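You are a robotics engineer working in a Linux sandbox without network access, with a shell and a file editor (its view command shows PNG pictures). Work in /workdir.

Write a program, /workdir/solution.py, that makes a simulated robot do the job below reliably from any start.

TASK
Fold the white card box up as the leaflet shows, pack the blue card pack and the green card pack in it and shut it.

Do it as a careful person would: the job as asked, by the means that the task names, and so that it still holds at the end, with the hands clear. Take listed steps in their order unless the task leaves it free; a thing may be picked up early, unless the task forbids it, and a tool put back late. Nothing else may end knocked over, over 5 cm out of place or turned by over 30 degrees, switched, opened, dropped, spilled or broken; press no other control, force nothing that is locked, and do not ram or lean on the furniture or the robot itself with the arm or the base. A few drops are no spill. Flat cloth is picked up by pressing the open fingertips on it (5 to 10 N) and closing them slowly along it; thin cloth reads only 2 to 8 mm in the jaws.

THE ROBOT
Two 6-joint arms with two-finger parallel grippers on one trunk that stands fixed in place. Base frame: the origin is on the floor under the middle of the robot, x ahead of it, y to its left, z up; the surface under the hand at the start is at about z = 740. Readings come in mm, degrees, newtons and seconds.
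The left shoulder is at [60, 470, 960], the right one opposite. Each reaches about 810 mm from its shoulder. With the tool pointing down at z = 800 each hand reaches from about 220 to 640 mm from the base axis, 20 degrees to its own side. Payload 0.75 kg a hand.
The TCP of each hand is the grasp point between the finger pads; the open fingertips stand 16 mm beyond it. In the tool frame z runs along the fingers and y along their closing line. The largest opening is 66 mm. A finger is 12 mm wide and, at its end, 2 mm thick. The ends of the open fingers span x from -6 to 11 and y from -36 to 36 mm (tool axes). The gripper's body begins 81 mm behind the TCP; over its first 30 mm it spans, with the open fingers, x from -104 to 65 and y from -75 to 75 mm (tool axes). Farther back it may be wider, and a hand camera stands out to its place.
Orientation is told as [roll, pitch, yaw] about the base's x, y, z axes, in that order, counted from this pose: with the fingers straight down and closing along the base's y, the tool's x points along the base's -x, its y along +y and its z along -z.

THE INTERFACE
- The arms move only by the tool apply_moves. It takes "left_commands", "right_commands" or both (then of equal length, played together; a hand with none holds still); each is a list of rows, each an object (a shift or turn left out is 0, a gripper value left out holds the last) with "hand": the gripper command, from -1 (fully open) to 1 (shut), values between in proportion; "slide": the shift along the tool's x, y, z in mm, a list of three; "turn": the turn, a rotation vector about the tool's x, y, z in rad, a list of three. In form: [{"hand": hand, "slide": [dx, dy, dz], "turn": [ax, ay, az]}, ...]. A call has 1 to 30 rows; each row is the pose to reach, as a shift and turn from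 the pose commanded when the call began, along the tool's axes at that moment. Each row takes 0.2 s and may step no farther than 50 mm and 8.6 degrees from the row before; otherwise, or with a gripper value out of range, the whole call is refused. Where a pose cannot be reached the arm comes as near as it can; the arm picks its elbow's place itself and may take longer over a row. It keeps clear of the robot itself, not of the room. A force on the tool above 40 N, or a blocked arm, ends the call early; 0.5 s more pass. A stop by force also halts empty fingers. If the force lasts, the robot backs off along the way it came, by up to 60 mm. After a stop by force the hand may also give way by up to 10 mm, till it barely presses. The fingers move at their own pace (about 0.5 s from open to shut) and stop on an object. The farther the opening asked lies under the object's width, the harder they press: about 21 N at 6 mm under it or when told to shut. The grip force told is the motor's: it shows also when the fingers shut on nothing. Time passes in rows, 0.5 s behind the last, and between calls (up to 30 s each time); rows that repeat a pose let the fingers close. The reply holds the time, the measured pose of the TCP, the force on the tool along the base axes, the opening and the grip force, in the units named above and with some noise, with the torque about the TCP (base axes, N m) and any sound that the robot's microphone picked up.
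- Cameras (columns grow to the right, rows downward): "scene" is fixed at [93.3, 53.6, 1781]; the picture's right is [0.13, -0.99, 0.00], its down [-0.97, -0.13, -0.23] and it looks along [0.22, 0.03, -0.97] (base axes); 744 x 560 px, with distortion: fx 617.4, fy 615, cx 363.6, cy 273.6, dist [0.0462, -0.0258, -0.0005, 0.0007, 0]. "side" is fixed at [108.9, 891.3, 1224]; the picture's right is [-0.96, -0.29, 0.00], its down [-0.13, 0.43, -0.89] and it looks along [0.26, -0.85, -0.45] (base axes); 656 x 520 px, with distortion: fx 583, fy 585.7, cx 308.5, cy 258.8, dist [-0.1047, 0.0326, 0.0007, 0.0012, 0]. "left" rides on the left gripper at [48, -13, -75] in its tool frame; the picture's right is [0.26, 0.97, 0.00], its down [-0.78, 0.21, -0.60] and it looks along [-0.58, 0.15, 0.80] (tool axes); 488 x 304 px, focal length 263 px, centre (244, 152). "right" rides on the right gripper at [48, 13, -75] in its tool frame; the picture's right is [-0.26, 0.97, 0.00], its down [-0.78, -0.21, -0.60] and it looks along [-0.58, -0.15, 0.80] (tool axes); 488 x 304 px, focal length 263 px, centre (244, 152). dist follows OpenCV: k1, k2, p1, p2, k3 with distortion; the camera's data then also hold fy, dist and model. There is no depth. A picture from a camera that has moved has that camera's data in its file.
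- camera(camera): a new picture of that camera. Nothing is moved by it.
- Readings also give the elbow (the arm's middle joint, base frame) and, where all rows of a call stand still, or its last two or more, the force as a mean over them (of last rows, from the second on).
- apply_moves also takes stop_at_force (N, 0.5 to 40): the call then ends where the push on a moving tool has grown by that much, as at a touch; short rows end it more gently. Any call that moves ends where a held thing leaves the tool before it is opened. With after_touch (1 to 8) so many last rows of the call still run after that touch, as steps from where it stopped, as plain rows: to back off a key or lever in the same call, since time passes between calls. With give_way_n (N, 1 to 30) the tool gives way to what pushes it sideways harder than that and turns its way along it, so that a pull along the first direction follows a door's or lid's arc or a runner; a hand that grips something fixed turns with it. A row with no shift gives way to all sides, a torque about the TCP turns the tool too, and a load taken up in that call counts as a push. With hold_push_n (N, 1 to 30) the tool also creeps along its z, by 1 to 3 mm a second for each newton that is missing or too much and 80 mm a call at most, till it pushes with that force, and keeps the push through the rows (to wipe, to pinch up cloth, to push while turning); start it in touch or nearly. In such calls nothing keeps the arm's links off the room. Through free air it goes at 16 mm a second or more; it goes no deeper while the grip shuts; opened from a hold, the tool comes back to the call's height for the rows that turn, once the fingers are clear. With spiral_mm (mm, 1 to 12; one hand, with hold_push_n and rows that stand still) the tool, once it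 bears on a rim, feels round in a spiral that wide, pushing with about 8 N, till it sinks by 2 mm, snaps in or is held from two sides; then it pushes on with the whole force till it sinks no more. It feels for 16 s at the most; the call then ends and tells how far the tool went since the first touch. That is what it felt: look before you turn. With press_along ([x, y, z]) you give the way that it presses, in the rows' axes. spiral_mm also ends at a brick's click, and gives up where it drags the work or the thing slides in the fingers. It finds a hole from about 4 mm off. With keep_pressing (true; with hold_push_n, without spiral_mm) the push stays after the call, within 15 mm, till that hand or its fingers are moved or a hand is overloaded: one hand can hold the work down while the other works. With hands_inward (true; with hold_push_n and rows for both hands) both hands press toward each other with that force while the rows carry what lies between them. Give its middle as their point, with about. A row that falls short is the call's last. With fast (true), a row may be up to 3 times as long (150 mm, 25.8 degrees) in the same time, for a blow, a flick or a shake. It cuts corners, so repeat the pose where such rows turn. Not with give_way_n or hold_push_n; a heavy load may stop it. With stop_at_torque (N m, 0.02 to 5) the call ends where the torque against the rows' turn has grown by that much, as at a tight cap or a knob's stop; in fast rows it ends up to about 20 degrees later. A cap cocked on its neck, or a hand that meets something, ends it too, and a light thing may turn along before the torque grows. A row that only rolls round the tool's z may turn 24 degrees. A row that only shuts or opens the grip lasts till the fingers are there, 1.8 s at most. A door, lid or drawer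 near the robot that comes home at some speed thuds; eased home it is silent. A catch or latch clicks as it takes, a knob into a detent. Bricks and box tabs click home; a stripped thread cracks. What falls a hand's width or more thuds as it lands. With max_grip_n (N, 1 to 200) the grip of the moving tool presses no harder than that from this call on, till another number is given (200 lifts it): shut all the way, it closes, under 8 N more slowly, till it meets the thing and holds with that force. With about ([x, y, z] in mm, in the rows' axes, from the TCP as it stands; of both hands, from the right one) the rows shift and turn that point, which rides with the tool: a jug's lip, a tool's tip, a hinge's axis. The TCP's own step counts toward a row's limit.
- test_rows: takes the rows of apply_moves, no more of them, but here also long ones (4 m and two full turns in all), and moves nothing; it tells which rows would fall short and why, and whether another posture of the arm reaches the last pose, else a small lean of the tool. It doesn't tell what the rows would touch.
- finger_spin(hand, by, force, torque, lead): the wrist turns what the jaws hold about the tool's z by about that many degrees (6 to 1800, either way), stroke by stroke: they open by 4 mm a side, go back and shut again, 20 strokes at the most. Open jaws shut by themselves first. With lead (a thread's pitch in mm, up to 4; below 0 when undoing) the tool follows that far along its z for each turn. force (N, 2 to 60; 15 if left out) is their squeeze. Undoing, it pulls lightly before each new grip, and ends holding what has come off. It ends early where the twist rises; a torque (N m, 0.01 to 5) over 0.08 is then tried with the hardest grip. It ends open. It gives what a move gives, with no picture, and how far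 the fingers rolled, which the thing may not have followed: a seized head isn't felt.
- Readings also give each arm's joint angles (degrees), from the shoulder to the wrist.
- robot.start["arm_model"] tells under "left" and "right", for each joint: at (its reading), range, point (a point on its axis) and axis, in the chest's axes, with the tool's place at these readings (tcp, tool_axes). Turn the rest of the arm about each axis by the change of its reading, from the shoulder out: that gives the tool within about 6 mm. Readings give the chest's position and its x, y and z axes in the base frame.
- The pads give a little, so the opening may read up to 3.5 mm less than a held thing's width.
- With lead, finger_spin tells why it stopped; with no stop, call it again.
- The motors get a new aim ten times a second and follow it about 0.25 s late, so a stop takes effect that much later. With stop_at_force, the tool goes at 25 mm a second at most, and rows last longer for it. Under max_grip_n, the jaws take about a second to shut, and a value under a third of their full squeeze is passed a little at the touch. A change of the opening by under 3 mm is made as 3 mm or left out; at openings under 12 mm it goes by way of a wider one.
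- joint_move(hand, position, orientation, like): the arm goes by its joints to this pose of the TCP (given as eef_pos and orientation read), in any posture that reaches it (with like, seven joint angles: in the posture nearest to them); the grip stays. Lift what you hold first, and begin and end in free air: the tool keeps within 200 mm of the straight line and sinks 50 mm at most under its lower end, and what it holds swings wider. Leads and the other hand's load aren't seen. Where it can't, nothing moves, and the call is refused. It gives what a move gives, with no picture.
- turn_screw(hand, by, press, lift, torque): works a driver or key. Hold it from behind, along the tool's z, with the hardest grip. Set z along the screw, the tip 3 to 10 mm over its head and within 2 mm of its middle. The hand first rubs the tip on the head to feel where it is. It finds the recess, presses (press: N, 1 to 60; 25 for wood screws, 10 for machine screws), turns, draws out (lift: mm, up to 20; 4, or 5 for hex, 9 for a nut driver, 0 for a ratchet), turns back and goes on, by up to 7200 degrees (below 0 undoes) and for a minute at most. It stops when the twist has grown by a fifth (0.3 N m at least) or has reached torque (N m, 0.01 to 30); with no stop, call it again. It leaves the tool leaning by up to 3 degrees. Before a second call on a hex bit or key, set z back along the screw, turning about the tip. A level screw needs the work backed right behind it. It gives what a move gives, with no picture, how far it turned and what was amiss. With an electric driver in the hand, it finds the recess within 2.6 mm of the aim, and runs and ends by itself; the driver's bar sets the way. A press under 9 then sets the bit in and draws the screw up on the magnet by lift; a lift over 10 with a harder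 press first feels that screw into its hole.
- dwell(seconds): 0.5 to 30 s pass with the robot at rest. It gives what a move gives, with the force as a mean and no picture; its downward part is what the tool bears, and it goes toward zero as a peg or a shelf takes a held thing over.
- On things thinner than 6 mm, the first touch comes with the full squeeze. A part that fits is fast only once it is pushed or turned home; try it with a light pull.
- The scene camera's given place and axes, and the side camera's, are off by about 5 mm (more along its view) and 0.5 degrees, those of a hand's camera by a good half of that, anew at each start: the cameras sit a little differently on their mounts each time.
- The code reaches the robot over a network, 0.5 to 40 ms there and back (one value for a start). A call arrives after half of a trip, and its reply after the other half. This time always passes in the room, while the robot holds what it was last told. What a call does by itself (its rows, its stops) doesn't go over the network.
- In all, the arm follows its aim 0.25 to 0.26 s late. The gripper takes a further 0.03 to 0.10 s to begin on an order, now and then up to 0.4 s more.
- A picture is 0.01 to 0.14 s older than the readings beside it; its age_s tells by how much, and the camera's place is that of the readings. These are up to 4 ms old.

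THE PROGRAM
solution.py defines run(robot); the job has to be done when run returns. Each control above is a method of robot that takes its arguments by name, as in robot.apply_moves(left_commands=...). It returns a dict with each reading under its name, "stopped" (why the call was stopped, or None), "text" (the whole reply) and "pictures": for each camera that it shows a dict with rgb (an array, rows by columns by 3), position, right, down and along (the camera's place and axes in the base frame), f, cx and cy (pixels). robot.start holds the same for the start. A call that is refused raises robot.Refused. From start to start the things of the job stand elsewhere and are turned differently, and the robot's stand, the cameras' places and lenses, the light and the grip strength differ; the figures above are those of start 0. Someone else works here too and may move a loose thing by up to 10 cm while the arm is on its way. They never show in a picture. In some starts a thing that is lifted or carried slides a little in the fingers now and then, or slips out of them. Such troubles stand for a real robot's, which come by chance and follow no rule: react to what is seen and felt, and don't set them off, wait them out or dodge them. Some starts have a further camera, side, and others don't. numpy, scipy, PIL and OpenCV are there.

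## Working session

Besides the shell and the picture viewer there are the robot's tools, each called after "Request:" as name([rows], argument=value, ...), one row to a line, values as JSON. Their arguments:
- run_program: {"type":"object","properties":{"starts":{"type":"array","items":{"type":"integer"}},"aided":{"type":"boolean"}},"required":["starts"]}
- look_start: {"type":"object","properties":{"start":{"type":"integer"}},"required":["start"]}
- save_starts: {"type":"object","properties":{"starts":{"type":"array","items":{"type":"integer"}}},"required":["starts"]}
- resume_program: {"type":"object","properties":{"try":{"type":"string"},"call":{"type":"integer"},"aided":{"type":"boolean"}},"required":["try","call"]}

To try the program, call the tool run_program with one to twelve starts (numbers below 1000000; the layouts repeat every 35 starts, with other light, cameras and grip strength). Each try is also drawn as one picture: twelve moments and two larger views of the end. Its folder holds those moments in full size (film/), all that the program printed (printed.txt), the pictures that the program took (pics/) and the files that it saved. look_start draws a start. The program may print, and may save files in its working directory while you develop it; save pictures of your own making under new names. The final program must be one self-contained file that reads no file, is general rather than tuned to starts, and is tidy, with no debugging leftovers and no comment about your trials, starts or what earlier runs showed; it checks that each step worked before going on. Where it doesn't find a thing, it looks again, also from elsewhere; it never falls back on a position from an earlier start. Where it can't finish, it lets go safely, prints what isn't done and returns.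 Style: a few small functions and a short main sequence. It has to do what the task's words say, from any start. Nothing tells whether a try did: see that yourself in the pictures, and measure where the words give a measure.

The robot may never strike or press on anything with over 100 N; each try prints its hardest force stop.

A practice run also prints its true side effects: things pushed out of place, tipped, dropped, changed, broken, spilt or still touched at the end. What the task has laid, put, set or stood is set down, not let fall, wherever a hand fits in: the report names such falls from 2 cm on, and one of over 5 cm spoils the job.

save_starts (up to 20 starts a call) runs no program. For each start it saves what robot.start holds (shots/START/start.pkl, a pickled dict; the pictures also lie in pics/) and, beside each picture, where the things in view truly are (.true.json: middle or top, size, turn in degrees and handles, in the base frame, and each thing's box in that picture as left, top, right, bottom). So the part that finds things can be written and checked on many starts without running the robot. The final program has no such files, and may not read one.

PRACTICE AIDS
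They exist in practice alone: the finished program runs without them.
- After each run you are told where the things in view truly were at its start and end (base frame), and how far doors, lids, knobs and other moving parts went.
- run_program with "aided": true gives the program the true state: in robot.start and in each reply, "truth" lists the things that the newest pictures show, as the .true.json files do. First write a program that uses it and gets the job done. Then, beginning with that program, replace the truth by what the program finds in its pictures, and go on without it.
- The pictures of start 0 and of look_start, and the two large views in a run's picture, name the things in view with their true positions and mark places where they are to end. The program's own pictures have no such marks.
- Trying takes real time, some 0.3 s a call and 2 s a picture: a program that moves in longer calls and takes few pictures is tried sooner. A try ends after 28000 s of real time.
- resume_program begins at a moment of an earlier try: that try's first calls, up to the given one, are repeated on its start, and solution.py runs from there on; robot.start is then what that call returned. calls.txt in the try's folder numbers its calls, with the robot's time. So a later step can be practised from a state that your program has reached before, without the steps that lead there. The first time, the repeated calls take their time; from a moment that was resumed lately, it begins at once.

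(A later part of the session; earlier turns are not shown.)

```bash
cd /workdir && dev/log.sh '' 'FAIL|fail|!!|RETRY|without' | grep -v "click, click" | cut -c1-200; grep -h "calib cameras" runs/053*/log.txt | sort | uniq -c
```

```text
===== runs/053_start35
calib without side
 !! call 1 ['head pan, tilt: [7.0, 60.1]']
 !! call 2 ['head pan, tilt: [7.0, 60.1]']
 !! call 3 ['head pan, tilt: [7.0, 60.1]']
 !! call 5 ['head pan, tilt: [7.0, 60.1]']
 !! call 7 ['head pan, tilt: [7.0, 60.1]']
 !! call 9 ['head pan, tilt: [7.0, 60.1]']
 !! call 11 ['head pan, tilt: [7.0, 60.1]']
 !! call 13 ['head pan, tilt: [7.0, 60.1]']
 !! call 15 ['head pan, tilt: [7.0, 60.1]']
 !! call 17 ['head pan, tilt: [7.0, 60.1]']
 !! call 18 ['head pan, tilt: [7.0, 60.1]']
 !! call 20 ['head pan, tilt: [7.0, 60.1]']
 !! call 22 ['head pan, tilt: [7.0, 60.1]']
 !! call 24 ['head pan, tilt: [7.0, 60.1]']
 !! call 26 ['head pan, tilt: [7.0, 60.1]']
 !! call 28 ['head pan, tilt: [7.0, 60.1]']
 !! call 30 ['head pan, tilt: [7.0, 60.1]']
 !! call 31 ['head pan, tilt: [7.0, 60.1]']
 !! call 33 ['head pan, tilt: [7.0, 60.1]']
 !! call 34 ['head pan, tilt: [7.0, 60.1]']
 !! call 35 ['head pan, tilt: [7.0, 60.1]']
 !! call 36 ['head pan, tilt: [7.0, 60.1]']
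 !! call 37 ['head pan, tilt: [7.0, 60.1]']
 !! call 39 ['head pan, tilt: [7.0, 60.1]']
 !! call 40 ['head pan, tilt: [7.0, 60.1]']
 !! call 41 ['head pan, tilt: [7.0, 60.1]']
 !! call 42 ['head pan, tilt: [7.0, 60.1]']
 !! call 44 ['head pan, tilt: [7.0, 60.1]']
 !! call 45 ['head pan, tilt: [7.0, 60.1]']
 !! call 46 ['head pan, tilt: [7.0, 60.1]']
 !! call 47 ['head pan, tilt: [7.0, 60.1]']
 !! call 49 ['head pan, tilt: [7.0, 60.1]']
 !! call 50 ['head pan, tilt: [7.0, 60.1]']
 !! call 51 ['head pan, tilt: [7.0, 60.1]']
 !! call 52 ['head pan, tilt: [7.0, 60.1]']
 !! call 53 ['head pan, tilt: [7.0, 60.1]']
 !! call 54 ['head pan, tilt: [7.0, 60.1]']
 !! call 55 ['head pan, tilt: [7.0, 60.1]']
 !! call 56 ['head pan, tilt: [7.0, 60.1]']
 !! call 57 ['head pan, tilt: [7.0, 60.1]']
 !! call 58 ['head pan, tilt: [7.0, 60.1]']
 !! call 59 ['head pan, tilt: [7.0, 60.1]']
 !! call 60 ['head pan, tilt: [7.0, 60.1]']
 !! call 61 ['head pan, tilt: [7.0, 60.1]']
 !! call 62 ['head pan, tilt: [7.0, 60.1]']
 !! call 63 ['head pan, tilt: [7.0, 60.1]']
 !! call 64 ['head pan, tilt: [7.0, 60.1]']
 !! call 65 ['head pan, tilt: [7.0, 60.1]']
 !! call 66 ['head pan, tilt: [7.0, 60.1]']
 !! call 67 ['head pan, tilt: [7.0, 60.1]']
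 !! call 68 ['head pan, tilt: [7.0, 60.1]']
 !! call 70 ['head pan, tilt: [7.0, 60.1]']
 !! call 71 ['head pan, tilt: [7.0, 60.1]']
 !! call 72 ['head pan, tilt: [7.0, 60.1]']
 !! call 73 ['head pan, tilt: [7.0, 60.1]']
 !! call 74 ['head pan, tilt: [7.0, 60.1]']
 !! call 76 ['head pan, tilt: [7.0, 60.1]']
 !! call 77 ['head pan, tilt: [7.0, 60.1]']
 !! call 78 ['head pan, tilt: [7.0, 60.1]']
 !! call 79 ['head pan, tilt: [7.0, 60.1]']
 !! call 81 ['head pan, tilt: [7.0, 60.1]']
 !! call 82 ['head pan, tilt: [7.0, 60.1]']
 !! call 83 ['head pan, tilt: [7.0, 60.1]']
 !! call 84 ['head pan, tilt: [7.0, 60.1]']
 !! call 85 ['head pan, tilt: [7.0, 60.1]']
 !! call 86 ['head pan, tilt: [7.0, 60.1]']
 !! call 87 ['head pan, tilt: [7.0, 60.1]']
 !! call 88 ['head pan, tilt: [7.0, 60.1]']
 !! call 89 ['head pan, tilt: [7.0, 60.1]']
 !! call 90 ['head pan, tilt: [7.0, 60.1]']
 !! call 91 ['head pan, tilt: [7.0, 60.1]']
 !! call 92 ['head pan, tilt: [7.0, 60.1]']
 !! call 93 ['head pan, tilt: [7.0, 60.1]']
 !! call 94 ['head pan, tilt: [7.0, 60.1]']
 !! call 95 ['head pan, tilt: [7.0, 60.1]']
 !! call 96 ['head pan, tilt: [7.0, 60.1]']
 !! call 97 ['head pan, tilt: [7.0, 60.1]']
 !! call 98 ['head pan, tilt: [7.0, 60.1]']
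 !! call 99 ['head pan, tilt: [7.0, 60.1]']
 !! call 101 ['head pan, tilt: [7.0, 60.1]']
 !! call 102 ['head pan, tilt: [7.0, 60.1]']
 !! call 103 ['head pan, tilt: [7.0, 60.1]']
 !! call 104 ['head pan, tilt: [7.0, 60.1]']
 !! call 105 ['head pan, tilt: [7.0, 60.1]']
 !! call 107 ['head pan, tilt: [7.0, 60.1]']
 !! call 108 ['head pan, tilt: [7.0, 60.1]']
 !! call 109 ['head pan, tilt: [7.0, 60.1]']
 !! call 110 ['head pan, tilt: [7.0, 60.1]']
 !! call 112 ['head pan, tilt: [7.0, 60.1]']
 !! call 113 ['head pan, tilt: [7.0, 60.1]']
 !! call 114 ['head pan, tilt: [7.0, 60.1]']
 !! call 115 ['head pan, tilt: [7.0, 60.1]']
 !! call 117 ['head pan, tilt: [7.0, 60.1]']
 !! call 118 ['head pan, tilt: [7.0, 60.1]']
 !! call 119 ['head pan, tilt: [7.0, 60.1]']
 !! call 120 ['head pan, tilt: [7.0, 60.1]']
 !! call 121 ['head pan, tilt: [7.0, 60.1]']
 !! call 122 ['head pan, tilt: [7.0, 60.1]']
 !! call 123 ['head pan, tilt: [7.0, 60.1]']
 !! call 124 ['head pan, tilt: [7.0, 60.1]']
 !! call 125 ['head pan, tilt: [7.0, 60.1]']
 !! call 126 ['head pan, tilt: [7.0, 60.1]']
 !! call 127 ['head pan, tilt: [7.0, 60.1]']
 !! call 128 ['head pan, tilt: [7.0, 60.1]']
 !! call 129 ['head pan, tilt: [7.0, 60.1]']
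 !! call 130 ['head pan, tilt: [7.0, 60.1]']
 !! call 131 ['head pan, tilt: [7.0, 60.1]']
 !! call 132 ['head pan, tilt: [7.0, 60.1]']
 !! call 133 ['head pan, tilt: [7.0, 60.1]']
 !! call 135 ['head pan, tilt: [7.0, 60.1]']
 !! call 136 ['head pan, tilt: [7.0, 60.1]']
 !! call 137 ['head pan, tilt: [7.0, 60.1]']
 !! call 138 ['head pan, tilt: [7.0, 60.1]']
 !! call 139 ['head pan, tilt: [7.0, 60.1]']
 !! call 140 ['head pan, tilt: [7.0, 60.1]']
 !! call 141 ['head pan, tilt: [7.0, 60.1]']
 !! call 142 ['head pan, tilt: [7.0, 60.1]']
 !! call 143 ['head pan, tilt: [7.0, 60.1]']
 !! call 144 ['head pan, tilt: [7.0, 60.1]']
 !! call 145 ['head pan, tilt: [7.0, 60.1]']
 !! call 146 ['head pan, tilt: [7.0, 60.1]']
 !! call 147 ['head pan, tilt: [7.0, 60.1]']
 !! call 148 ['head pan, tilt: [7.0, 60.1]']
 !! call 149 ['head pan, tilt: [7.0, 60.1]']
 !! call 150 ['head pan, tilt: [7.0, 60.1]']
 !! call 151 ['head pan, tilt: [7.0, 60.1]']
 !! call 152 ['head pan, tilt: [7.0, 60.1]']
 !! call 154 ['head pan, tilt: [7.0, 60.1]']
 !! call 155 ['head pan, tilt: [7.0, 60.1]']
 !! call 156 ['head pan, tilt: [7.0, 60.1]']
 !! call 157 ['head pan, tilt: [7.0, 60.1]']
 !! call 158 ['head pan, tilt: [7.0, 60.1]']
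 !! call 159 ['head pan, tilt: [7.0, 60.1]']
 !! call 160 ['head pan, tilt: [7.0, 60.1]']
 !! call 161 ['head pan, tilt: [7.0, 60.1]']
 !! call 162 ['head pan, tilt: [7.0, 60.1]']
 !! call 163 ['head pan, tilt: [7.0, 60.1]']
 !! call 164 ['head pan, tilt: [7.0, 60.1]']
 !! call 165 ['head pan, tilt: [7.0, 60.1]']
 !! call 166 ['head pan, tilt: [7.0, 60.1]']
 !! call 167 ['head pan, tilt: [7.0, 60.1]']
 !! call 168 ['head pan, tilt: [7.0, 60.1]']
 !! call 169 ['head pan, tilt: [7.0, 60.1]']
 !! call 170 ['head pan, tilt: [7.0, 60.1]']
 !! call 171 ['head pan, tilt: [7.0, 60.1]']
 !! call 172 ['head pan, tilt: [7.0, 60.1]']
 !! call 174 ['head pan, tilt: [7.0, 60.1]']
 !! call 175 ['head pan, tilt: [7.0, 60.1]']
 !! call 176 ['head pan, tilt: [7.0, 60.1]']
 !! call 177 ['head pan, tilt: [7.0, 60.1]']
 !! call 178 ['head pan, tilt: [7.0, 60.1]']
 !! call 179 ['head pan, tilt: [7.0, 60.1]']
 !! call 180 ['head pan, tilt: [7.0, 60.1]']
 !! call 181 ['head pan, tilt: [7.0, 60.1]']
 !! call 182 ['head pan, tilt: [7.0, 60.1]']
 !! call 183 ['head pan, tilt: [7.0, 60.1]']
 !! call 184 ['head pan, tilt: [7.0, 60.1]']
 !! call 185 ['head pan, tilt: [7.0, 60.1]']
 !! call 186 ['head pan, tilt: [7.0, 60.1]']
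 !! call 187 ['head pan, tilt: [7.0, 60.1]']
 !! call 188 ['head pan, tilt: [7.0, 60.1]']
 !! call 189 ['head pan, tilt: [7.0, 60.1]']
 !! call 190 ['head pan, tilt: [7.0, 60.1]']
 !! call 192 ['head pan, tilt: [7.0, 60.1]']
 !! call 193 ['head pan, tilt: [7.0, 60.1]']
 !! call 194 ['head pan, tilt: [7.0, 60.1]']
 !! call 195 ['head pan, tilt: [7.0, 60.1]']
 !! call 196 ['head pan, tilt: [7.0, 60.1]']
 !! call 197 ['head pan, tilt: [7.0, 60.1]']
 !! call 199 ['head pan, tilt: [7.0, 60.1]']
 !! call 200 ['head pan, tilt: [7.0, 60.1]']
 !! call 201 ['head pan, tilt: [7.0, 60.1]']
 !! call 202 ['head pan, tilt: [7.0, 60.1]']
 !! call 203 ['head pan, tilt: [7.0, 60.1]']
 !! call 204 ['head pan, tilt: [7.0, 60.1]']
 !! call 205 ['head pan, tilt: [7.0, 60.1]']
 !! call 206 ['head pan, tilt: [7.0, 60.1]']
 !! call 207 ['head pan, tilt: [7.0, 60.1]']
 !! call 208 ['head pan, tilt: [7.0, 60.1]']
 !! call 209 ['head pan, tilt: [7.0, 60.1]']
 !! call 210 ['head pan, tilt: [7.0, 60.1]']
 !! call 211 ['head pan, tilt: [7.0, 60.1]']
 !! call 212 ['head pan, tilt: [7.0, 60.1]']
 !! call 213 ['head pan, tilt: [7.0, 60.1]']
 !! call 214 ['head pan, tilt: [7.0, 60.1]']
 !! call 215 ['head pan, tilt: [7.0, 60.1]']
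 !! call 216 ['head pan, tilt: [7.0, 60.1]']
 !! call 218 ['head pan, tilt: [7.0, 60.1]']
 !! call 219 ['head pan, tilt: [7.0, 60.1]']
 !! call 220 ['head pan, tilt: [7.0, 60.1]']
 !! call 221 ['head pan, tilt: [7.0, 60.1]']
 !! call 222 ['head pan, tilt: [7.0, 60.1]']
 !! call 223 ['head pan, tilt: [7.0, 60.1]']
 !! call 225 ['head pan, tilt: [7.0, 60.1]']
 !! call 226 ['head pan, tilt: [7.0, 60.1]']
 !! call 227 ['head pan, tilt: [7.0, 60.1]']
 !! call 228 ['head pan, tilt: [7.0, 60.1]']
 !! call 229 ['head pan, tilt: [7.0, 60.1]']
 !! call 230 ['head pan, tilt: [7.0, 60.1]']
 !! call 231 ['head pan, tilt: [7.0, 60.1]']
 !! call 232 ['head pan, tilt: [7.0, 60.1]']
 !! call 233 ['head pan, tilt: [7.0, 60.1]']
 !! call 234 ['head pan, tilt: [7.0, 60.1]']
 !! call 235 ['head pan, tilt: [7.0, 60.1]']
 !! call 236 ['head pan, tilt: [7.0, 60.1]']
 !! call 238 ['head pan, tilt: [7.0, 60.1]']
 !! call 239 ['head pan, tilt: [7.0, 60.1]']
 !! call 240 ['head pan, tilt: [7.0, 60.1]']
 !! call 241 ['head pan, tilt: [7.0, 60.1]']
 !! call 242 ['head pan, tilt: [7.0, 60.1]']
 !! call 243 ['head pan, tilt: [7.0, 60.1]']
 !! call 244 ['head pan, tilt: [7.0, 60.1]']
 !! call 245 ['head pan, tilt: [7.0, 60.1]']
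 !! call 246 ['head pan, tilt: [7.0, 60.1]']
 !! call 248 ['head pan, tilt: [7.0, 60.1]']
 !! call 249 ['head pan, tilt: [7.0, 60.1]']
 !! call 250 ['head pan, tilt: [7.0, 60.1]']
 !! call 251 ['head pan, tilt: [7.0, 60.1]']
 !! call 252 ['head pan, tilt: [7.0, 60.1]']
 !! call 253 ['head pan, tilt: [7.0, 60.1]']
 !! call 255 ['head pan, tilt: [7.0, 60.1]']
 !! call 256 ['head pan, tilt: [7.0, 60.1]']
 !! call 257 ['head pan, tilt: [7.0, 60.1]']
 !! call 258 ['head pan, tilt: [7.0, 60.1]']
 !! call 259 ['head pan, tilt: [7.0, 60.1]']
 !! call 260 ['head pan, tilt: [7.0, 60.1]']
 !! call 261 ['head pan, tilt: [7.0, 60.1]']
 !! call 262 ['head pan, tilt: [7.0, 60.1]']
 !! call 263 ['head pan, tilt: [7.0, 60.1]']
 !! call 264 ['head pan, tilt: [7.0, 60.1]']
 !! call 265 ['head pan, tilt: [7.0, 60.1]']
 !! call 266 ['head pan, tilt: [7.0, 60.1]']
 !! call 267 ['head pan, tilt: [7.0, 60.1]']
 !! call 268 ['head pan, tilt: [7.0, 60.1]']
 !! call 269 ['head pan, tilt: [7.0, 60.1]']
 !! call 270 ['head pan, tilt: [7.0, 60.1]']
 !! call 271 ['head pan, tilt: [7.0, 60.1]']
 !! call 272 ['head pan, tilt: [7.0, 60.1]']
 !! call 273 ['head pan, tilt: [7.0, 60.1]']
 !! call 274 ['head pan, tilt: [7.0, 60.1]']
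 !! call 276 ['head pan, tilt: [7.0, 60.1]']
 !! call 277 ['head pan, tilt: [7.0, 60.1]']
 !! call 278 ['head pan, tilt: [7.0, 60.1]']
 !! call 279 ['head pan, tilt: [7.0, 60.1]']
 !! call 280 ['head pan, tilt: [7.0, 60.1]']
 !! call 281 ['head pan, tilt: [7.0, 60.1]']
 !! call 283 ['head pan, tilt: [7.0, 60.1]']
 !! call 284 ['head pan, tilt: [7.0, 60.1]']
 !! call 285 ['head pan, tilt: [7.0, 60.1]']
 !! call 286 ['head pan, tilt: [7.0, 60.1]']
 !! call 287 ['head pan, tilt: [7.0, 60.1]']
 !! call 288 ['head pan, tilt: [7.0, 60.1]']
 !! call 289 ['head pan, tilt: [7.0, 60.1]']
 !! call 290 ['head pan, tilt: [7.0, 60.1]']
 !! call 291 ['head pan, tilt: [7.0, 60.1]']
 !! call 292 ['head pan, tilt: [7.0, 60.1]']
 !! call 293 ['head pan, tilt: [7.0, 60.1]']
 !! call 294 ['head pan, tilt: [7.0, 60.1]']
 !! call 295 ['head pan, tilt: [7.0, 60.1]']
 !! call 296 ['head pan, tilt: [7.0, 60.1]']
 !! call 297 ['head pan, tilt: [7.0, 60.1]']
 !! call 298 ['head pan, tilt: [7.0, 60.1]']
 !! call 299 ['head pan, tilt: [7.0, 60.1]']
 !! call 300 ['head pan, tilt: [7.0, 60.1]']
 !! call 301 ['head pan, tilt: [7.0, 60.1]']
 !! call 302 ['head pan, tilt: [7.0, 60.1]']
 !! call 304 ['head pan, tilt: [7.0, 60.1]']
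 !! call 305 ['head pan, tilt: [7.0, 60.1]']
 !! call 306 ['head pan, tilt: [7.0, 60.1]']
 !! call 307 ['head pan, tilt: [7.0, 60.1]']
 !! call 308 ['head pan, tilt: [7.0, 60.1]']
 !! call 309 ['head pan, tilt: [7.0, 60.1]']
 !! call 310 ['head pan, tilt: [7.0, 60.1]']
 !! call 311 ['head pan, tilt: [7.0, 60.1]']
 !! call 312 ['head pan, tilt: [7.0, 60.1]']
 !! call 313 ['head pan, tilt: [7.0, 60.1]']
 !! call 314 ['head pan, tilt: [7.0, 60.1]']
 !! call 315 ['head pan, tilt: [7.0, 60.1]']
 !! call 316 ['head pan, tilt: [7.0, 60.1]']
 !! call 317 ['head pan, tilt: [7.0, 60.1]']
 !! call 318 ['head pan, tilt: [7.0, 60.1]']
 !! call 319 ['head pan, tilt: [7.0, 60.1]']
 !! call 321 ['head pan, tilt: [7.0, 60.1]']
 !! call 322 ['head pan, tilt: [7.0, 60.1]']
 !! call 323 ['head pan, tilt: [7.0, 60.1]']
 !! call 324 ['head pan, tilt: [7.0, 60.1]']
 !! call 325 ['head pan, tilt: [7.0, 60.1]']
 !! call 326 ['head pan, tilt: [7.0, 60.1]']
 !! call 328 ['head pan, tilt: [7.0, 60.1]']
 !! call 329 ['head pan, tilt: [7.0, 60.1]']
 !! call 331 ['head pan, tilt: [7.0, 60.1]']
 !! call 332 ['head pan, tilt: [7.0, 60.1]']
 !! call 333 ['head pan, tilt: [7.0, 60.1]']
 !! call 334 ['head pan, tilt: [7.0, 60.1]']
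 !! call 335 ['head pan, tilt: [7.0, 60.1]']
 !! call 336 ['head pan, tilt: [7.0, 60.1]']
 !! call 337 ['head pan, tilt: [7.0, 60.1]']
 !! call 338 ['head pan, tilt: [7.0, 60.1]']
 !! call 339 ['head pan, tilt: [7.0, 60.1]']
 !! call 341 ['head pan, tilt: [7.0, 60.1]']
 !! call 342 ['head pan, tilt: [7.0, 60.1]']
 !! call 343 ['head pan, tilt: [7.0, 60.1]']
 !! call 345 ['head pan, tilt: [7.0, 60.1]']
 !! call 346 ['head pan, tilt: [7.0, 60.1]']
 !! call 347 ['head pan, tilt: [7.0, 60.1]']
 !! call 348 ['head pan, tilt: [7.0, 60.1]']
 !! call 349 ['head pan, tilt: [7.0, 60.1]']
 !! call 350 ['head pan, tilt: [7.0, 60.1]']
 !! call 351 ['head pan, tilt: [7.0, 60.1]']
 !! call 352 ['head pan, tilt: [7.0, 60.1]']
 !! call 353 ['head pan, tilt: [7.0, 60.1]']
 !! call 354 ['head pan, tilt: [7.0, 60.1]']
 !! call 356 ['head pan, tilt: [7.0, 60.1]']
 !! call 357 ['head pan, tilt: [7.0, 60.1]']
 !! call 358 ['head pan, tilt: [7.0, 60.1]']
 !! call 359 ['head pan, tilt: [7.0, 60.1]']
 !! call 360 ['head pan, tilt: [7.0, 60.1]']
 !! call 361 ['head pan, tilt: [7.0, 60.1]']
 !! call 362 ['head pan, tilt: [7.0, 60.1]']
 !! call 363 ['head pan, tilt: [7.0, 60.1]']
 !! call 364 ['head pan, tilt: [7.0, 60.1]']
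 !! call 365 ['head pan, tilt: [7.0, 60.1]']
 !! call 366 ['head pan, tilt: [7.0, 60.1]']
 !! call 367 ['head pan, tilt: [7.0, 60.1]']
 !! call 368 ['head pan, tilt: [7.0, 60.1]']
 !! call 369 ['head pan, tilt: [7.0, 60.1]']
 !! call 370 ['head pan, tilt: [7.0, 60.1]']
 !! call 371 ['head pan, tilt: [7.0, 60.1]']
 !! call 372 ['head pan, tilt: [7.0, 60.1]']
 !! call 373 ['head pan, tilt: [7.0, 60.1]']
 !! call 374 ['head pan, tilt: [7.0, 60.1]']
 !! call 375 ['head pan, tilt: [7.0, 60.1]']
 !! call 376 ['head pan, tilt: [7.0, 60.1]']
 !! call 377 ['head pan, tilt: [7.0, 60.1]']
 !! call 378 ['head pan, tilt: [7.0, 60.1]']
< truncated lines 338-389 >
... tilt: [11.6, 67.2]']
 !! call 35 ['head pan, tilt: [11.6, 67.2]']
 !! call 36 ['head pan, tilt: [11.6, 67.2]']
 !! call 37 ['head pan, tilt: [11.6, 67.2]']
 !! call 38 ['head pan, tilt: [11.6, 67.2]']
 !! call 39 ['head pan, tilt: [11.6, 67.2]']
 !! call 42 ['head pan, tilt: [11.6, 67.2]']
 !! call 43 ['head pan, tilt: [11.6, 67.2]']
 !! call 44 ['head pan, tilt: [11.6, 67.2]']
 !! call 45 ['head pan, tilt: [11.6, 67.2]']
 !! call 48 ['head pan, tilt: [11.6, 67.2]']
 !! call 49 ['head pan, tilt: [11.6, 67.2]']
 !! call 50 ['head pan, tilt: [11.6, 67.2]']
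 !! call 51 ['head pan, tilt: [11.6, 67.2]']
 !! call 54 ['head pan, tilt: [11.6, 67.2]']
 !! call 55 ['head pan, tilt: [11.6, 67.2]']
 !! call 56 ['head pan, tilt: [11.6, 67.2]']
 !! call 57 ['head pan, tilt: [11.6, 67.2]']
 !! call 60 ['head pan, tilt: [11.6, 67.2]']
 !! call 61 ['head pan, tilt: [11.6, 67.2]']
 !! call 62 ['head pan, tilt: [11.6, 67.2]']
 !! call 63 ['head pan, tilt: [11.6, 67.2]']
 !! call 64 ['head pan, tilt: [11.6, 67.2]']
 !! call 65 ['head pan, tilt: [11.6, 67.2]']
 !! call 66 ['head pan, tilt: [11.6, 67.2]']
 !! call 67 ['head pan, tilt: [11.6, 67.2]']
 !! call 68 ['head pan, tilt: [11.6, 67.2]']
 !! call 69 ['head pan, tilt: [11.6, 67.2]']
 !! call 70 ['head pan, tilt: [11.6, 67.2]']
 !! call 71 ['head pan, tilt: [11.6, 67.2]']
 !! call 72 ['head pan, tilt: [11.6, 67.2]']
 !! call 73 ['head pan, tilt: [11.6, 67.2]']
 !! call 74 ['head pan, tilt: [11.6, 67.2]']
 !! call 75 ['head pan, tilt: [11.6, 67.2]']
 !! call 76 ['head pan, tilt: [11.6, 67.2]']
 !! call 77 ['head pan, tilt: [11.6, 67.2]']
 !! call 78 ['head pan, tilt: [11.6, 67.2]']
 !! call 79 ['head pan, tilt: [11.6, 67.2]']
 !! call 82 ['head pan, tilt: [11.6, 67.2]']
 !! call 83 ['head pan, tilt: [11.6, 67.2]']
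 !! call 84 ['head pan, tilt: [11.6, 67.2]']
 !! call 85 ['head pan, tilt: [11.6, 67.2]']
 !! call 86 ['head pan, tilt: [11.6, 67.2]']
 !! call 89 ['head pan, tilt: [11.6, 67.2]']
 !! call 90 ['head pan, tilt: [11.6, 67.2]']
 !! call 91 ['head pan, tilt: [11.6, 67.2]']
 !! call 92 ['head pan, tilt: [11.6, 67.2]']
 !! call 95 ['head pan, tilt: [11.6, 67.2]']
 !! call 96 ['head pan, tilt: [11.6, 67.2]']
 !! call 97 ['head pan, tilt: [11.6, 67.2]']
 !! call 98 ['head pan, tilt: [11.6, 67.2]']
 !! call 99 ['head pan, tilt: [11.6, 67.2]']
 !! call 100 ['head pan, tilt: [11.6, 67.2]']
 !! call 101 ['head pan, tilt: [11.6, 67.2]']
 !! call 102 ['head pan, tilt: [11.6, 67.2]']
 !! call 103 ['head pan, tilt: [11.6, 67.2]']
 !! call 104 ['head pan, tilt: [11.6, 67.2]']
 !! call 105 ['head pan, tilt: [11.6, 67.2]']
 !! call 106 ['head pan, tilt: [11.6, 67.2]']
 !! call 107 ['head pan, tilt: [11.6, 67.2]']
 !! call 108 ['head pan, tilt: [11.6, 67.2]']
 !! call 109 ['head pan, tilt: [11.6, 67.2]']
 !! call 110 ['head pan, tilt: [11.6, 67.2]']
 !! call 111 ['head pan, tilt: [11.6, 67.2]']
 !! call 112 ['head pan, tilt: [11.6, 67.2]']
 !! call 113 ['head pan, tilt: [11.6, 67.2]']
 !! call 116 ['head pan, tilt: [11.6, 67.2]']
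 !! call 117 ['head pan, tilt: [11.6, 67.2]']
 !! call 118 ['head pan, tilt: [11.6, 67.2]']
 !! call 119 ['head pan, tilt: [11.6, 67.2]']
 !! call 120 ['head pan, tilt: [11.6, 67.2]']
 !! call 123 ['head pan, tilt: [11.6, 67.2]']
 !! call 124 ['head pan, tilt: [11.6, 67.2]']
 !! call 125 ['head pan, tilt: [11.6, 67.2]']
 !! call 126 ['head pan, tilt: [11.6, 67.2]']
 !! call 129 ['head pan, tilt: [11.6, 67.2]']
 !! call 130 ['head pan, tilt: [11.6, 67.2]']
 !! call 131 ['head pan, tilt: [11.6, 67.2]']
 !! call 132 ['head pan, tilt: [11.6, 67.2]']
 !! call 133 ['head pan, tilt: [11.6, 67.2]']
 !! call 134 ['head pan, tilt: [11.6, 67.2]']
 !! call 135 ['head pan, tilt: [11.6, 67.2]']
 !! call 136 ['head pan, tilt: [11.6, 67.2]']
 !! call 137 ['head pan, tilt: [11.6, 67.2]']
 !! call 138 ['head pan, tilt: [11.6, 67.2]']
 !! call 139 ['head pan, tilt: [11.6, 67.2]']
 !! call 140 ['head pan, tilt: [11.6, 67.2]']
 !! call 141 ['head pan, tilt: [11.6, 67.2]']
 !! call 142 ['head pan, tilt: [11.6, 67.2]']
 !! call 143 ['head pan, tilt: [11.6, 67.2]']
 !! call 144 ['head pan, tilt: [11.6, 67.2]']
 !! call 145 ['head pan, tilt: [11.6, 67.2]']
 !! call 148 ['head pan, tilt: [11.6, 67.2]']
 !! call 149 ['head pan, tilt: [11.6, 67.2]']
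 !! call 150 ['head pan, tilt: [11.6, 67.2]']
 !! call 151 ['head pan, tilt: [11.6, 67.2]']
 !! call 152 ['head pan, tilt: [11.6, 67.2]']
 !! call 153 ['head pan, tilt: [11.6, 67.2]']
 !! call 154 ['head pan, tilt: [11.6, 67.2]']
 !! call 155 ['head pan, tilt: [11.6, 67.2]']
 !! call 156 ['head pan, tilt: [11.6, 67.2]']
 !! call 157 ['head pan, tilt: [11.6, 67.2]']
 !! call 158 ['head pan, tilt: [11.6, 67.2]']
 !! call 159 ['head pan, tilt: [11.6, 67.2]']
 !! call 160 ['head pan, tilt: [11.6, 67.2]']
 !! call 161 ['head pan, tilt: [11.6, 67.2]']
 !! call 162 ['head pan, tilt: [11.6, 67.2]']
 !! call 163 ['head pan, tilt: [11.6, 67.2]']
 !! call 164 ['head pan, tilt: [11.6, 67.2]']
 !! call 165 ['head pan, tilt: [11.6, 67.2]']
 !! call 168 ['head pan, tilt: [11.6, 67.2]']
 !! call 169 ['head pan, tilt: [11.6, 67.2]']
 !! call 170 ['head pan, tilt: [11.6, 67.2]']
 !! call 171 ['head pan, tilt: [11.6, 67.2]']
 !! call 172 ['head pan, tilt: [11.6, 67.2]']
 !! call 173 ['head pan, tilt: [11.6, 67.2]']
 !! call 174 ['head pan, tilt: [11.6, 67.2]']
 !! call 175 ['head pan, tilt: [11.6, 67.2]']
 !! call 176 ['head pan, tilt: [11.6, 67.2]']
 !! call 177 ['head pan, tilt: [11.6, 67.2]']
 !! call 178 ['head pan, tilt: [11.6, 67.2]']
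 !! call 179 ['head pan, tilt: [11.6, 67.2]']
 !! call 180 ['head pan, tilt: [11.6, 67.2]']
 !! call 181 ['head pan, tilt: [11.6, 67.2]']
 !! call 182 ['head pan, tilt: [11.6, 67.2]']
 !! call 183 ['head pan, tilt: [11.6, 67.2]']
 !! call 184 ['head pan, tilt: [11.6, 67.2]']
 !! call 185 ['head pan, tilt: [11.6, 67.2]']
 !! call 186 ['head pan, tilt: [11.6, 67.2]']
 !! call 189 ['head pan, tilt: [11.6, 67.2]']
 !! call 190 ['head pan, tilt: [11.6, 67.2]']
 !! call 191 ['head pan, tilt: [11.6, 67.2]']
 !! call 192 ['head pan, tilt: [11.6, 67.2]']
 !! call 193 ['head pan, tilt: [11.6, 67.2]']
 !! call 194 ['head pan, tilt: [11.6, 67.2]']
 !! call 195 ['head pan, tilt: [11.6, 67.2]']
 !! call 196 ['head pan, tilt: [11.6, 67.2]']
 !! call 197 ['head pan, tilt: [11.6, 67.2]']
 !! call 198 ['head pan, tilt: [11.6, 67.2]']
 !! call 199 ['head pan, tilt: [11.6, 67.2]']
 !! call 200 ['head pan, tilt: [11.6, 67.2]']
 !! call 201 ['head pan, tilt: [11.6, 67.2]']
 !! call 202 ['head pan, tilt: [11.6, 67.2]']
 !! call 203 ['head pan, tilt: [11.6, 67.2]']
 !! call 204 ['head pan, tilt: [11.6, 67.2]']
 !! call 206 ['head pan, tilt: [11.6, 67.2]']
 !! call 207 ['head pan, tilt: [11.6, 67.2]']
 !! call 208 ['head pan, tilt: [11.6, 67.2]']
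 !! call 209 ['head pan, tilt: [11.6, 67.2]']
 !! call 210 ['head pan, tilt: [11.6, 67.2]']
 !! call 211 ['head pan, tilt: [11.6, 67.2]']
 !! call 214 ['head pan, tilt: [11.6, 67.2]']
 !! call 215 ['head pan, tilt: [11.6, 67.2]']
 !! call 216 ['head pan, tilt: [11.6, 67.2]']
 !! call 217 ['head pan, tilt: [11.6, 67.2]']
 !! call 218 ['head pan, tilt: [11.6, 67.2]']
 !! call 219 ['head pan, tilt: [11.6, 67.2]']
 !! call 220 ['head pan, tilt: [11.6, 67.2]']
 !! call 221 ['head pan, tilt: [11.6, 67.2]']
 !! call 222 ['head pan, tilt: [11.6, 67.2]']
 !! call 223 ['head pan, tilt: [11.6, 67.2]']
 !! call 224 ['head pan, tilt: [11.6, 67.2]']
 !! call 225 ['head pan, tilt: [11.6, 67.2]']
 !! call 226 ['head pan, tilt: [11.6, 67.2]']
 !! call 227 ['head pan, tilt: [11.6, 67.2]']
 !! call 228 ['head pan, tilt: [11.6, 67.2]']
 !! call 229 ['head pan, tilt: [11.6, 67.2]']
 !! call 230 ['head pan, tilt: [11.6, 67.2]']
 !! call 231 ['head pan, tilt: [11.6, 67.2]']
 !! call 234 ['head pan, tilt: [11.6, 67.2]']
 !! call 235 ['head pan, tilt: [11.6, 67.2]']
 !! call 236 ['head pan, tilt: [11.6, 67.2]']
 !! call 237 ['head pan, tilt: [11.6, 67.2]']
 !! call 238 ['head pan, tilt: [11.6, 67.2]']
 !! call 239 ['head pan, tilt: [11.6, 67.2]']
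 !! call 240 ['head pan, tilt: [11.6, 67.2]']
 !! call 241 ['head pan, tilt: [11.6, 67.2]']
 !! call 242 ['head pan, tilt: [11.6, 67.2]']
 !! call 243 ['head pan, tilt: [11.6, 67.2]']
 !! call 244 ['head pan, tilt: [11.6, 67.2]']
 !! call 245 ['head pan, tilt: [11.6, 67.2]']
 !! call 246 ['head pan, tilt: [11.6, 67.2]']
 !! call 249 ['head pan, tilt: [11.6, 67.2]']
 !! call 250 ['head pan, tilt: [11.6, 67.2]']
 !! call 251 ['head pan, tilt: [11.6, 67.2]']
 !! call 252 ['head pan, tilt: [11.6, 67.2]']
 !! call 253 ['head pan, tilt: [11.6, 67.2]']
 !! call 254 ['head pan, tilt: [11.6, 67.2]']
 !! call 255 ['head pan, tilt: [11.6, 67.2]']
 !! call 256 ['head pan, tilt: [11.6, 67.2]']
 !! call 257 ['head pan, tilt: [11.6, 67.2]']
 !! call 260 ['head pan, tilt: [11.6, 67.2]']
 !! call 261 ['head pan, tilt: [11.6, 67.2]']
 !! call 262 ['head pan, tilt: [11.6, 67.2]']
 !! call 263 ['head pan, tilt: [11.6, 67.2]']
 !! call 264 ['head pan, tilt: [11.6, 67.2]']
 !! call 265 ['head pan, tilt: [11.6, 67.2]']
 !! call 268 ['head pan, tilt: [11.6, 67.2]']
 !! call 269 ['head pan, tilt: [11.6, 67.2]']
 !! call 270 ['head pan, tilt: [11.6, 67.2]']
 !! call 271 ['head pan, tilt: [11.6, 67.2]']
 !! call 272 ['head pan, tilt: [11.6, 67.2]']
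 !! call 273 ['head pan, tilt: [11.6, 67.2]']
 !! call 274 ['head pan, tilt: [11.6, 67.2]']
 !! call 275 ['head pan, tilt: [11.6, 67.2]']
 !! call 276 ['head pan, tilt: [11.6, 67.2]']
 !! call 277 ['head pan, tilt: [11.6, 67.2]']
 !! call 278 ['head pan, tilt: [11.6, 67.2]']
 !! call 279 ['head pan, tilt: [11.6, 67.2]']
 !! call 280 ['head pan, tilt: [11.6, 67.2]']
 !! call 281 ['head pan, tilt: [11.6, 67.2]']
 !! call 282 ['head pan, tilt: [11.6, 67.2]']
 !! call 283 ['head pan, tilt: [11.6, 67.2]']
 !! call 284 ['head pan, tilt: [11.6, 67.2]']
 !! call 285 ['head pan, tilt: [11.6, 67.2]']
 !! call 286 ['head pan, tilt: [11.6, 67.2]']
 !! call 287 ['head pan, tilt: [11.6, 67.2]']
 !! call 288 ['head pan, tilt: [11.6, 67.2]']
 !! call 291 ['head pan, tilt: [11.6, 67.2]']
 !! call 292 ['head pan, tilt: [11.6, 67.2]']
 !! call 293 ['head pan, tilt: [11.6, 67.2]']
 !! call 294 ['head pan, tilt: [11.6, 67.2]']
 !! call 295 ['head pan, tilt: [11.6, 67.2]']
 !! call 296 ['head pan, tilt: [11.6, 67.2]']
 !! call 299 ['head pan, tilt: [11.6, 67.2]']
 !! call 300 ['head pan, tilt: [11.6, 67.2]']
 !! call 301 ['head pan, tilt: [11.6, 67.2]']
 !! call 302 ['head pan, tilt: [11.6, 67.2]']
 !! call 303 ['head pan, tilt: [11.6, 67.2]']
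 !! call 304 ['head pan, tilt: [11.6, 67.2]']
 !! call 305 ['head pan, tilt: [11.6, 67.2]']
 !! call 306 ['head pan, tilt: [11.6, 67.2]']
 !! call 307 ['head pan, tilt: [11.6, 67.2]']
 !! call 308 ['head pan, tilt: [11.6, 67.2]']
 !! call 309 ['head pan, tilt: [11.6, 67.2]']
 !! call 310 ['head pan, tilt: [11.6, 67.2]']
 !! call 311 ['head pan, tilt: [11.6, 67.2]']
 !! call 312 ['head pan, tilt: [11.6, 67.2]']
 !! call 313 ['head pan, tilt: [11.6, 67.2]']
 !! call 314 ['head pan, tilt: [11.6, 67.2]']
 !! call 315 ['head pan, tilt: [11.6, 67.2]']
 !! call 316 ['head pan, tilt: [11.6, 67.2]']
 !! call 317 ['head pan, tilt: [11.6, 67.2]']
 !! call 318 ['head pan, tilt: [11.6, 67.2]']
 !! call 321 ['head pan, tilt: [11.6, 67.2]']
 !! call 322 ['head pan, tilt: [11.6, 67.2]']
 !! call 323 ['head pan, tilt: [11.6, 67.2]']
 !! call 324 ['head pan, tilt: [11.6, 67.2]']
 !! call 325 ['head pan, tilt: [11.6, 67.2]']
 !! call 326 ['head pan, tilt: [11.6, 67.2]']
 !! call 327 ['head pan, tilt: [11.6, 67.2]']
 !! call 328 ['head pan, tilt: [11.6, 67.2]']
 !! call 329 ['head pan, tilt: [11.6, 67.2]']
 !! call 330 ['head pan, tilt: [11.6, 67.2]']
 !! call 331 ['head pan, tilt: [11.6, 67.2]']
 !! call 332 ['head pan, tilt: [11.6, 67.2]']
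 !! call 333 ['head pan, tilt: [11.6, 67.2]']
 !! call 334 ['head pan, tilt: [11.6, 67.2]']
 !! call 335 ['head pan, tilt: [11.6, 67.2]']
 !! call 336 ['head pan, tilt: [11.6, 67.2]']
 !! call 339 ['head pan, tilt: [11.6, 67.2]']
 !! call 340 ['head pan, tilt: [11.6, 67.2]']
 !! call 341 ['head pan, tilt: [11.6, 67.2]']
 !! call 342 ['head pan, tilt: [11.6, 67.2]']
 !! call 343 ['head pan, tilt: [11.6, 67.2]']
 !! call 344 ['head pan, tilt: [11.6, 67.2]']
 !! call 347 ['head pan, tilt: [11.6, 67.2]']
 !! call 348 ['head pan, tilt: [11.6, 67.2]']
 !! call 350 ['head pan, tilt: [11.6, 67.2]']
 !! call 351 ['head pan, tilt: [11.6, 67.2]']
 !! call 352 ['head pan, tilt: [11.6, 67.2]']
 !! call 353 ['head pan, tilt: [11.6, 67.2]']
 !! call 354 ['head pan, tilt: [11.6, 67.2]']
 !! call 355 ['head pan, tilt: [11.6, 67.2]']
 !! call 356 ['head pan, tilt: [11.6, 67.2]']
 !! call 357 ['head pan, tilt: [11.6, 67.2]']
 !! call 358 ['head pan, tilt: [11.6, 67.2]']
 !! call 361 ['head pan, tilt: [11.6, 67.2]']
 !! call 362 ['head pan, tilt: [11.6, 67.2]']
 !! call 363 ['head pan, tilt: [11.6, 67.2]']
 !! call 365 ['head pan, tilt: [11.6, 67.2]']
 !! call 366 ['head pan, tilt: [11.6, 67.2]']
 !! call 367 ['head pan, tilt: [11.6, 67.2]']
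 !! call 368 ['head pan, tilt: [11.6, 67.2]']
 !! call 369 ['head pan, tilt: [11.6, 67.2]']
 !! call 370 ['head pan, tilt: [11.6, 67.2]']
 !! call 371 ['head pan, tilt: [11.6, 67.2]']
 !! call 372 ['head pan, tilt: [11.6, 67.2]']
 !! call 373 ['head pan, tilt: [11.6, 67.2]']
 !! call 374 ['head pan, tilt: [11.6, 67.2]']
 !! call 377 ['head pan, tilt: [11.6, 67.2]']
 !! call 378 ['head pan, tilt: [11.6, 67.2]']
 !! call 379 ['head pan, tilt: [11.6, 67.2]']
 !! call 380 ['head pan, tilt: [11.6, 67.2]']
 !! call 381 ['head pan, tilt: [11.6, 67.2]']
 !! call 382 ['head pan, tilt: [11.6, 67.2]']
 !! call 383 ['head pan, tilt: [11.6, 67.2]']
 !! call 384 ['head pan, tilt: [11.6, 67.2]']
 !! call 385 ['head pan, tilt: [11.6, 67.2]']
 !! call 386 ['head pan, tilt: [11.6, 67.2]']
 !! call 387 ['head pan, tilt: [11.6, 67.2]']
 !! call 388 ['head pan, tilt: [11.6, 67.2]']
 !! call 389 ['head pan, tilt: [11.6, 67.2]']
 !! call 390 ['head pan, tilt: [11.6, 67.2]']
 !! call 391 ['head pan, tilt: [11.6, 67.2]']
 !! call 392 ['head pan, tilt: [11.6, 67.2]']
 !! call 393 ['head pan, tilt: [11.6, 67.2]']
 !! call 394 ['head pan, tilt: [11.6, 67.2]']
 !! call 395 ['head pan, tilt: [11.6, 67.2]']
 !! call 396 ['head pan, tilt: [11.6, 67.2]']
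 !! call 397 ['head pan, tilt: [11.6, 67.2]']
 !! call 398 ['head pan, tilt: [11.6, 67.2]']
 !! call 399 ['head pan, tilt: [11.6, 67.2]']
 !! call 400 ['head pan, tilt: [11.6, 67.2]']
 !! call 401 ['head pan, tilt: [11.6, 67.2]']
 !! call 402 ['head pan, tilt: [11.6, 67.2]']
 !! call 403 ['head pan, tilt: [11.6, 67.2]']
 !! call 404 ['head pan, tilt: [11.6, 67.2]']
 !! call 405 ['head pan, tilt: [11.6, 67.2]']
 !! call 408 ['head pan, tilt: [11.6, 67.2]']
 !! call 409 ['head pan, tilt: [11.6, 67.2]']
checkpoints 35 82 116 148 168 189 214 234 249 260 291 321 339 361 377 408 least fit 0.84
===== runs/053_start55
calib without side
checkpoints 33 75 101 130 149 169 194 213 227 237 265 293 310 333 348 378 least fit 0.96
      8 calib cameras ['scene', 'right', 'left', 'side']
```

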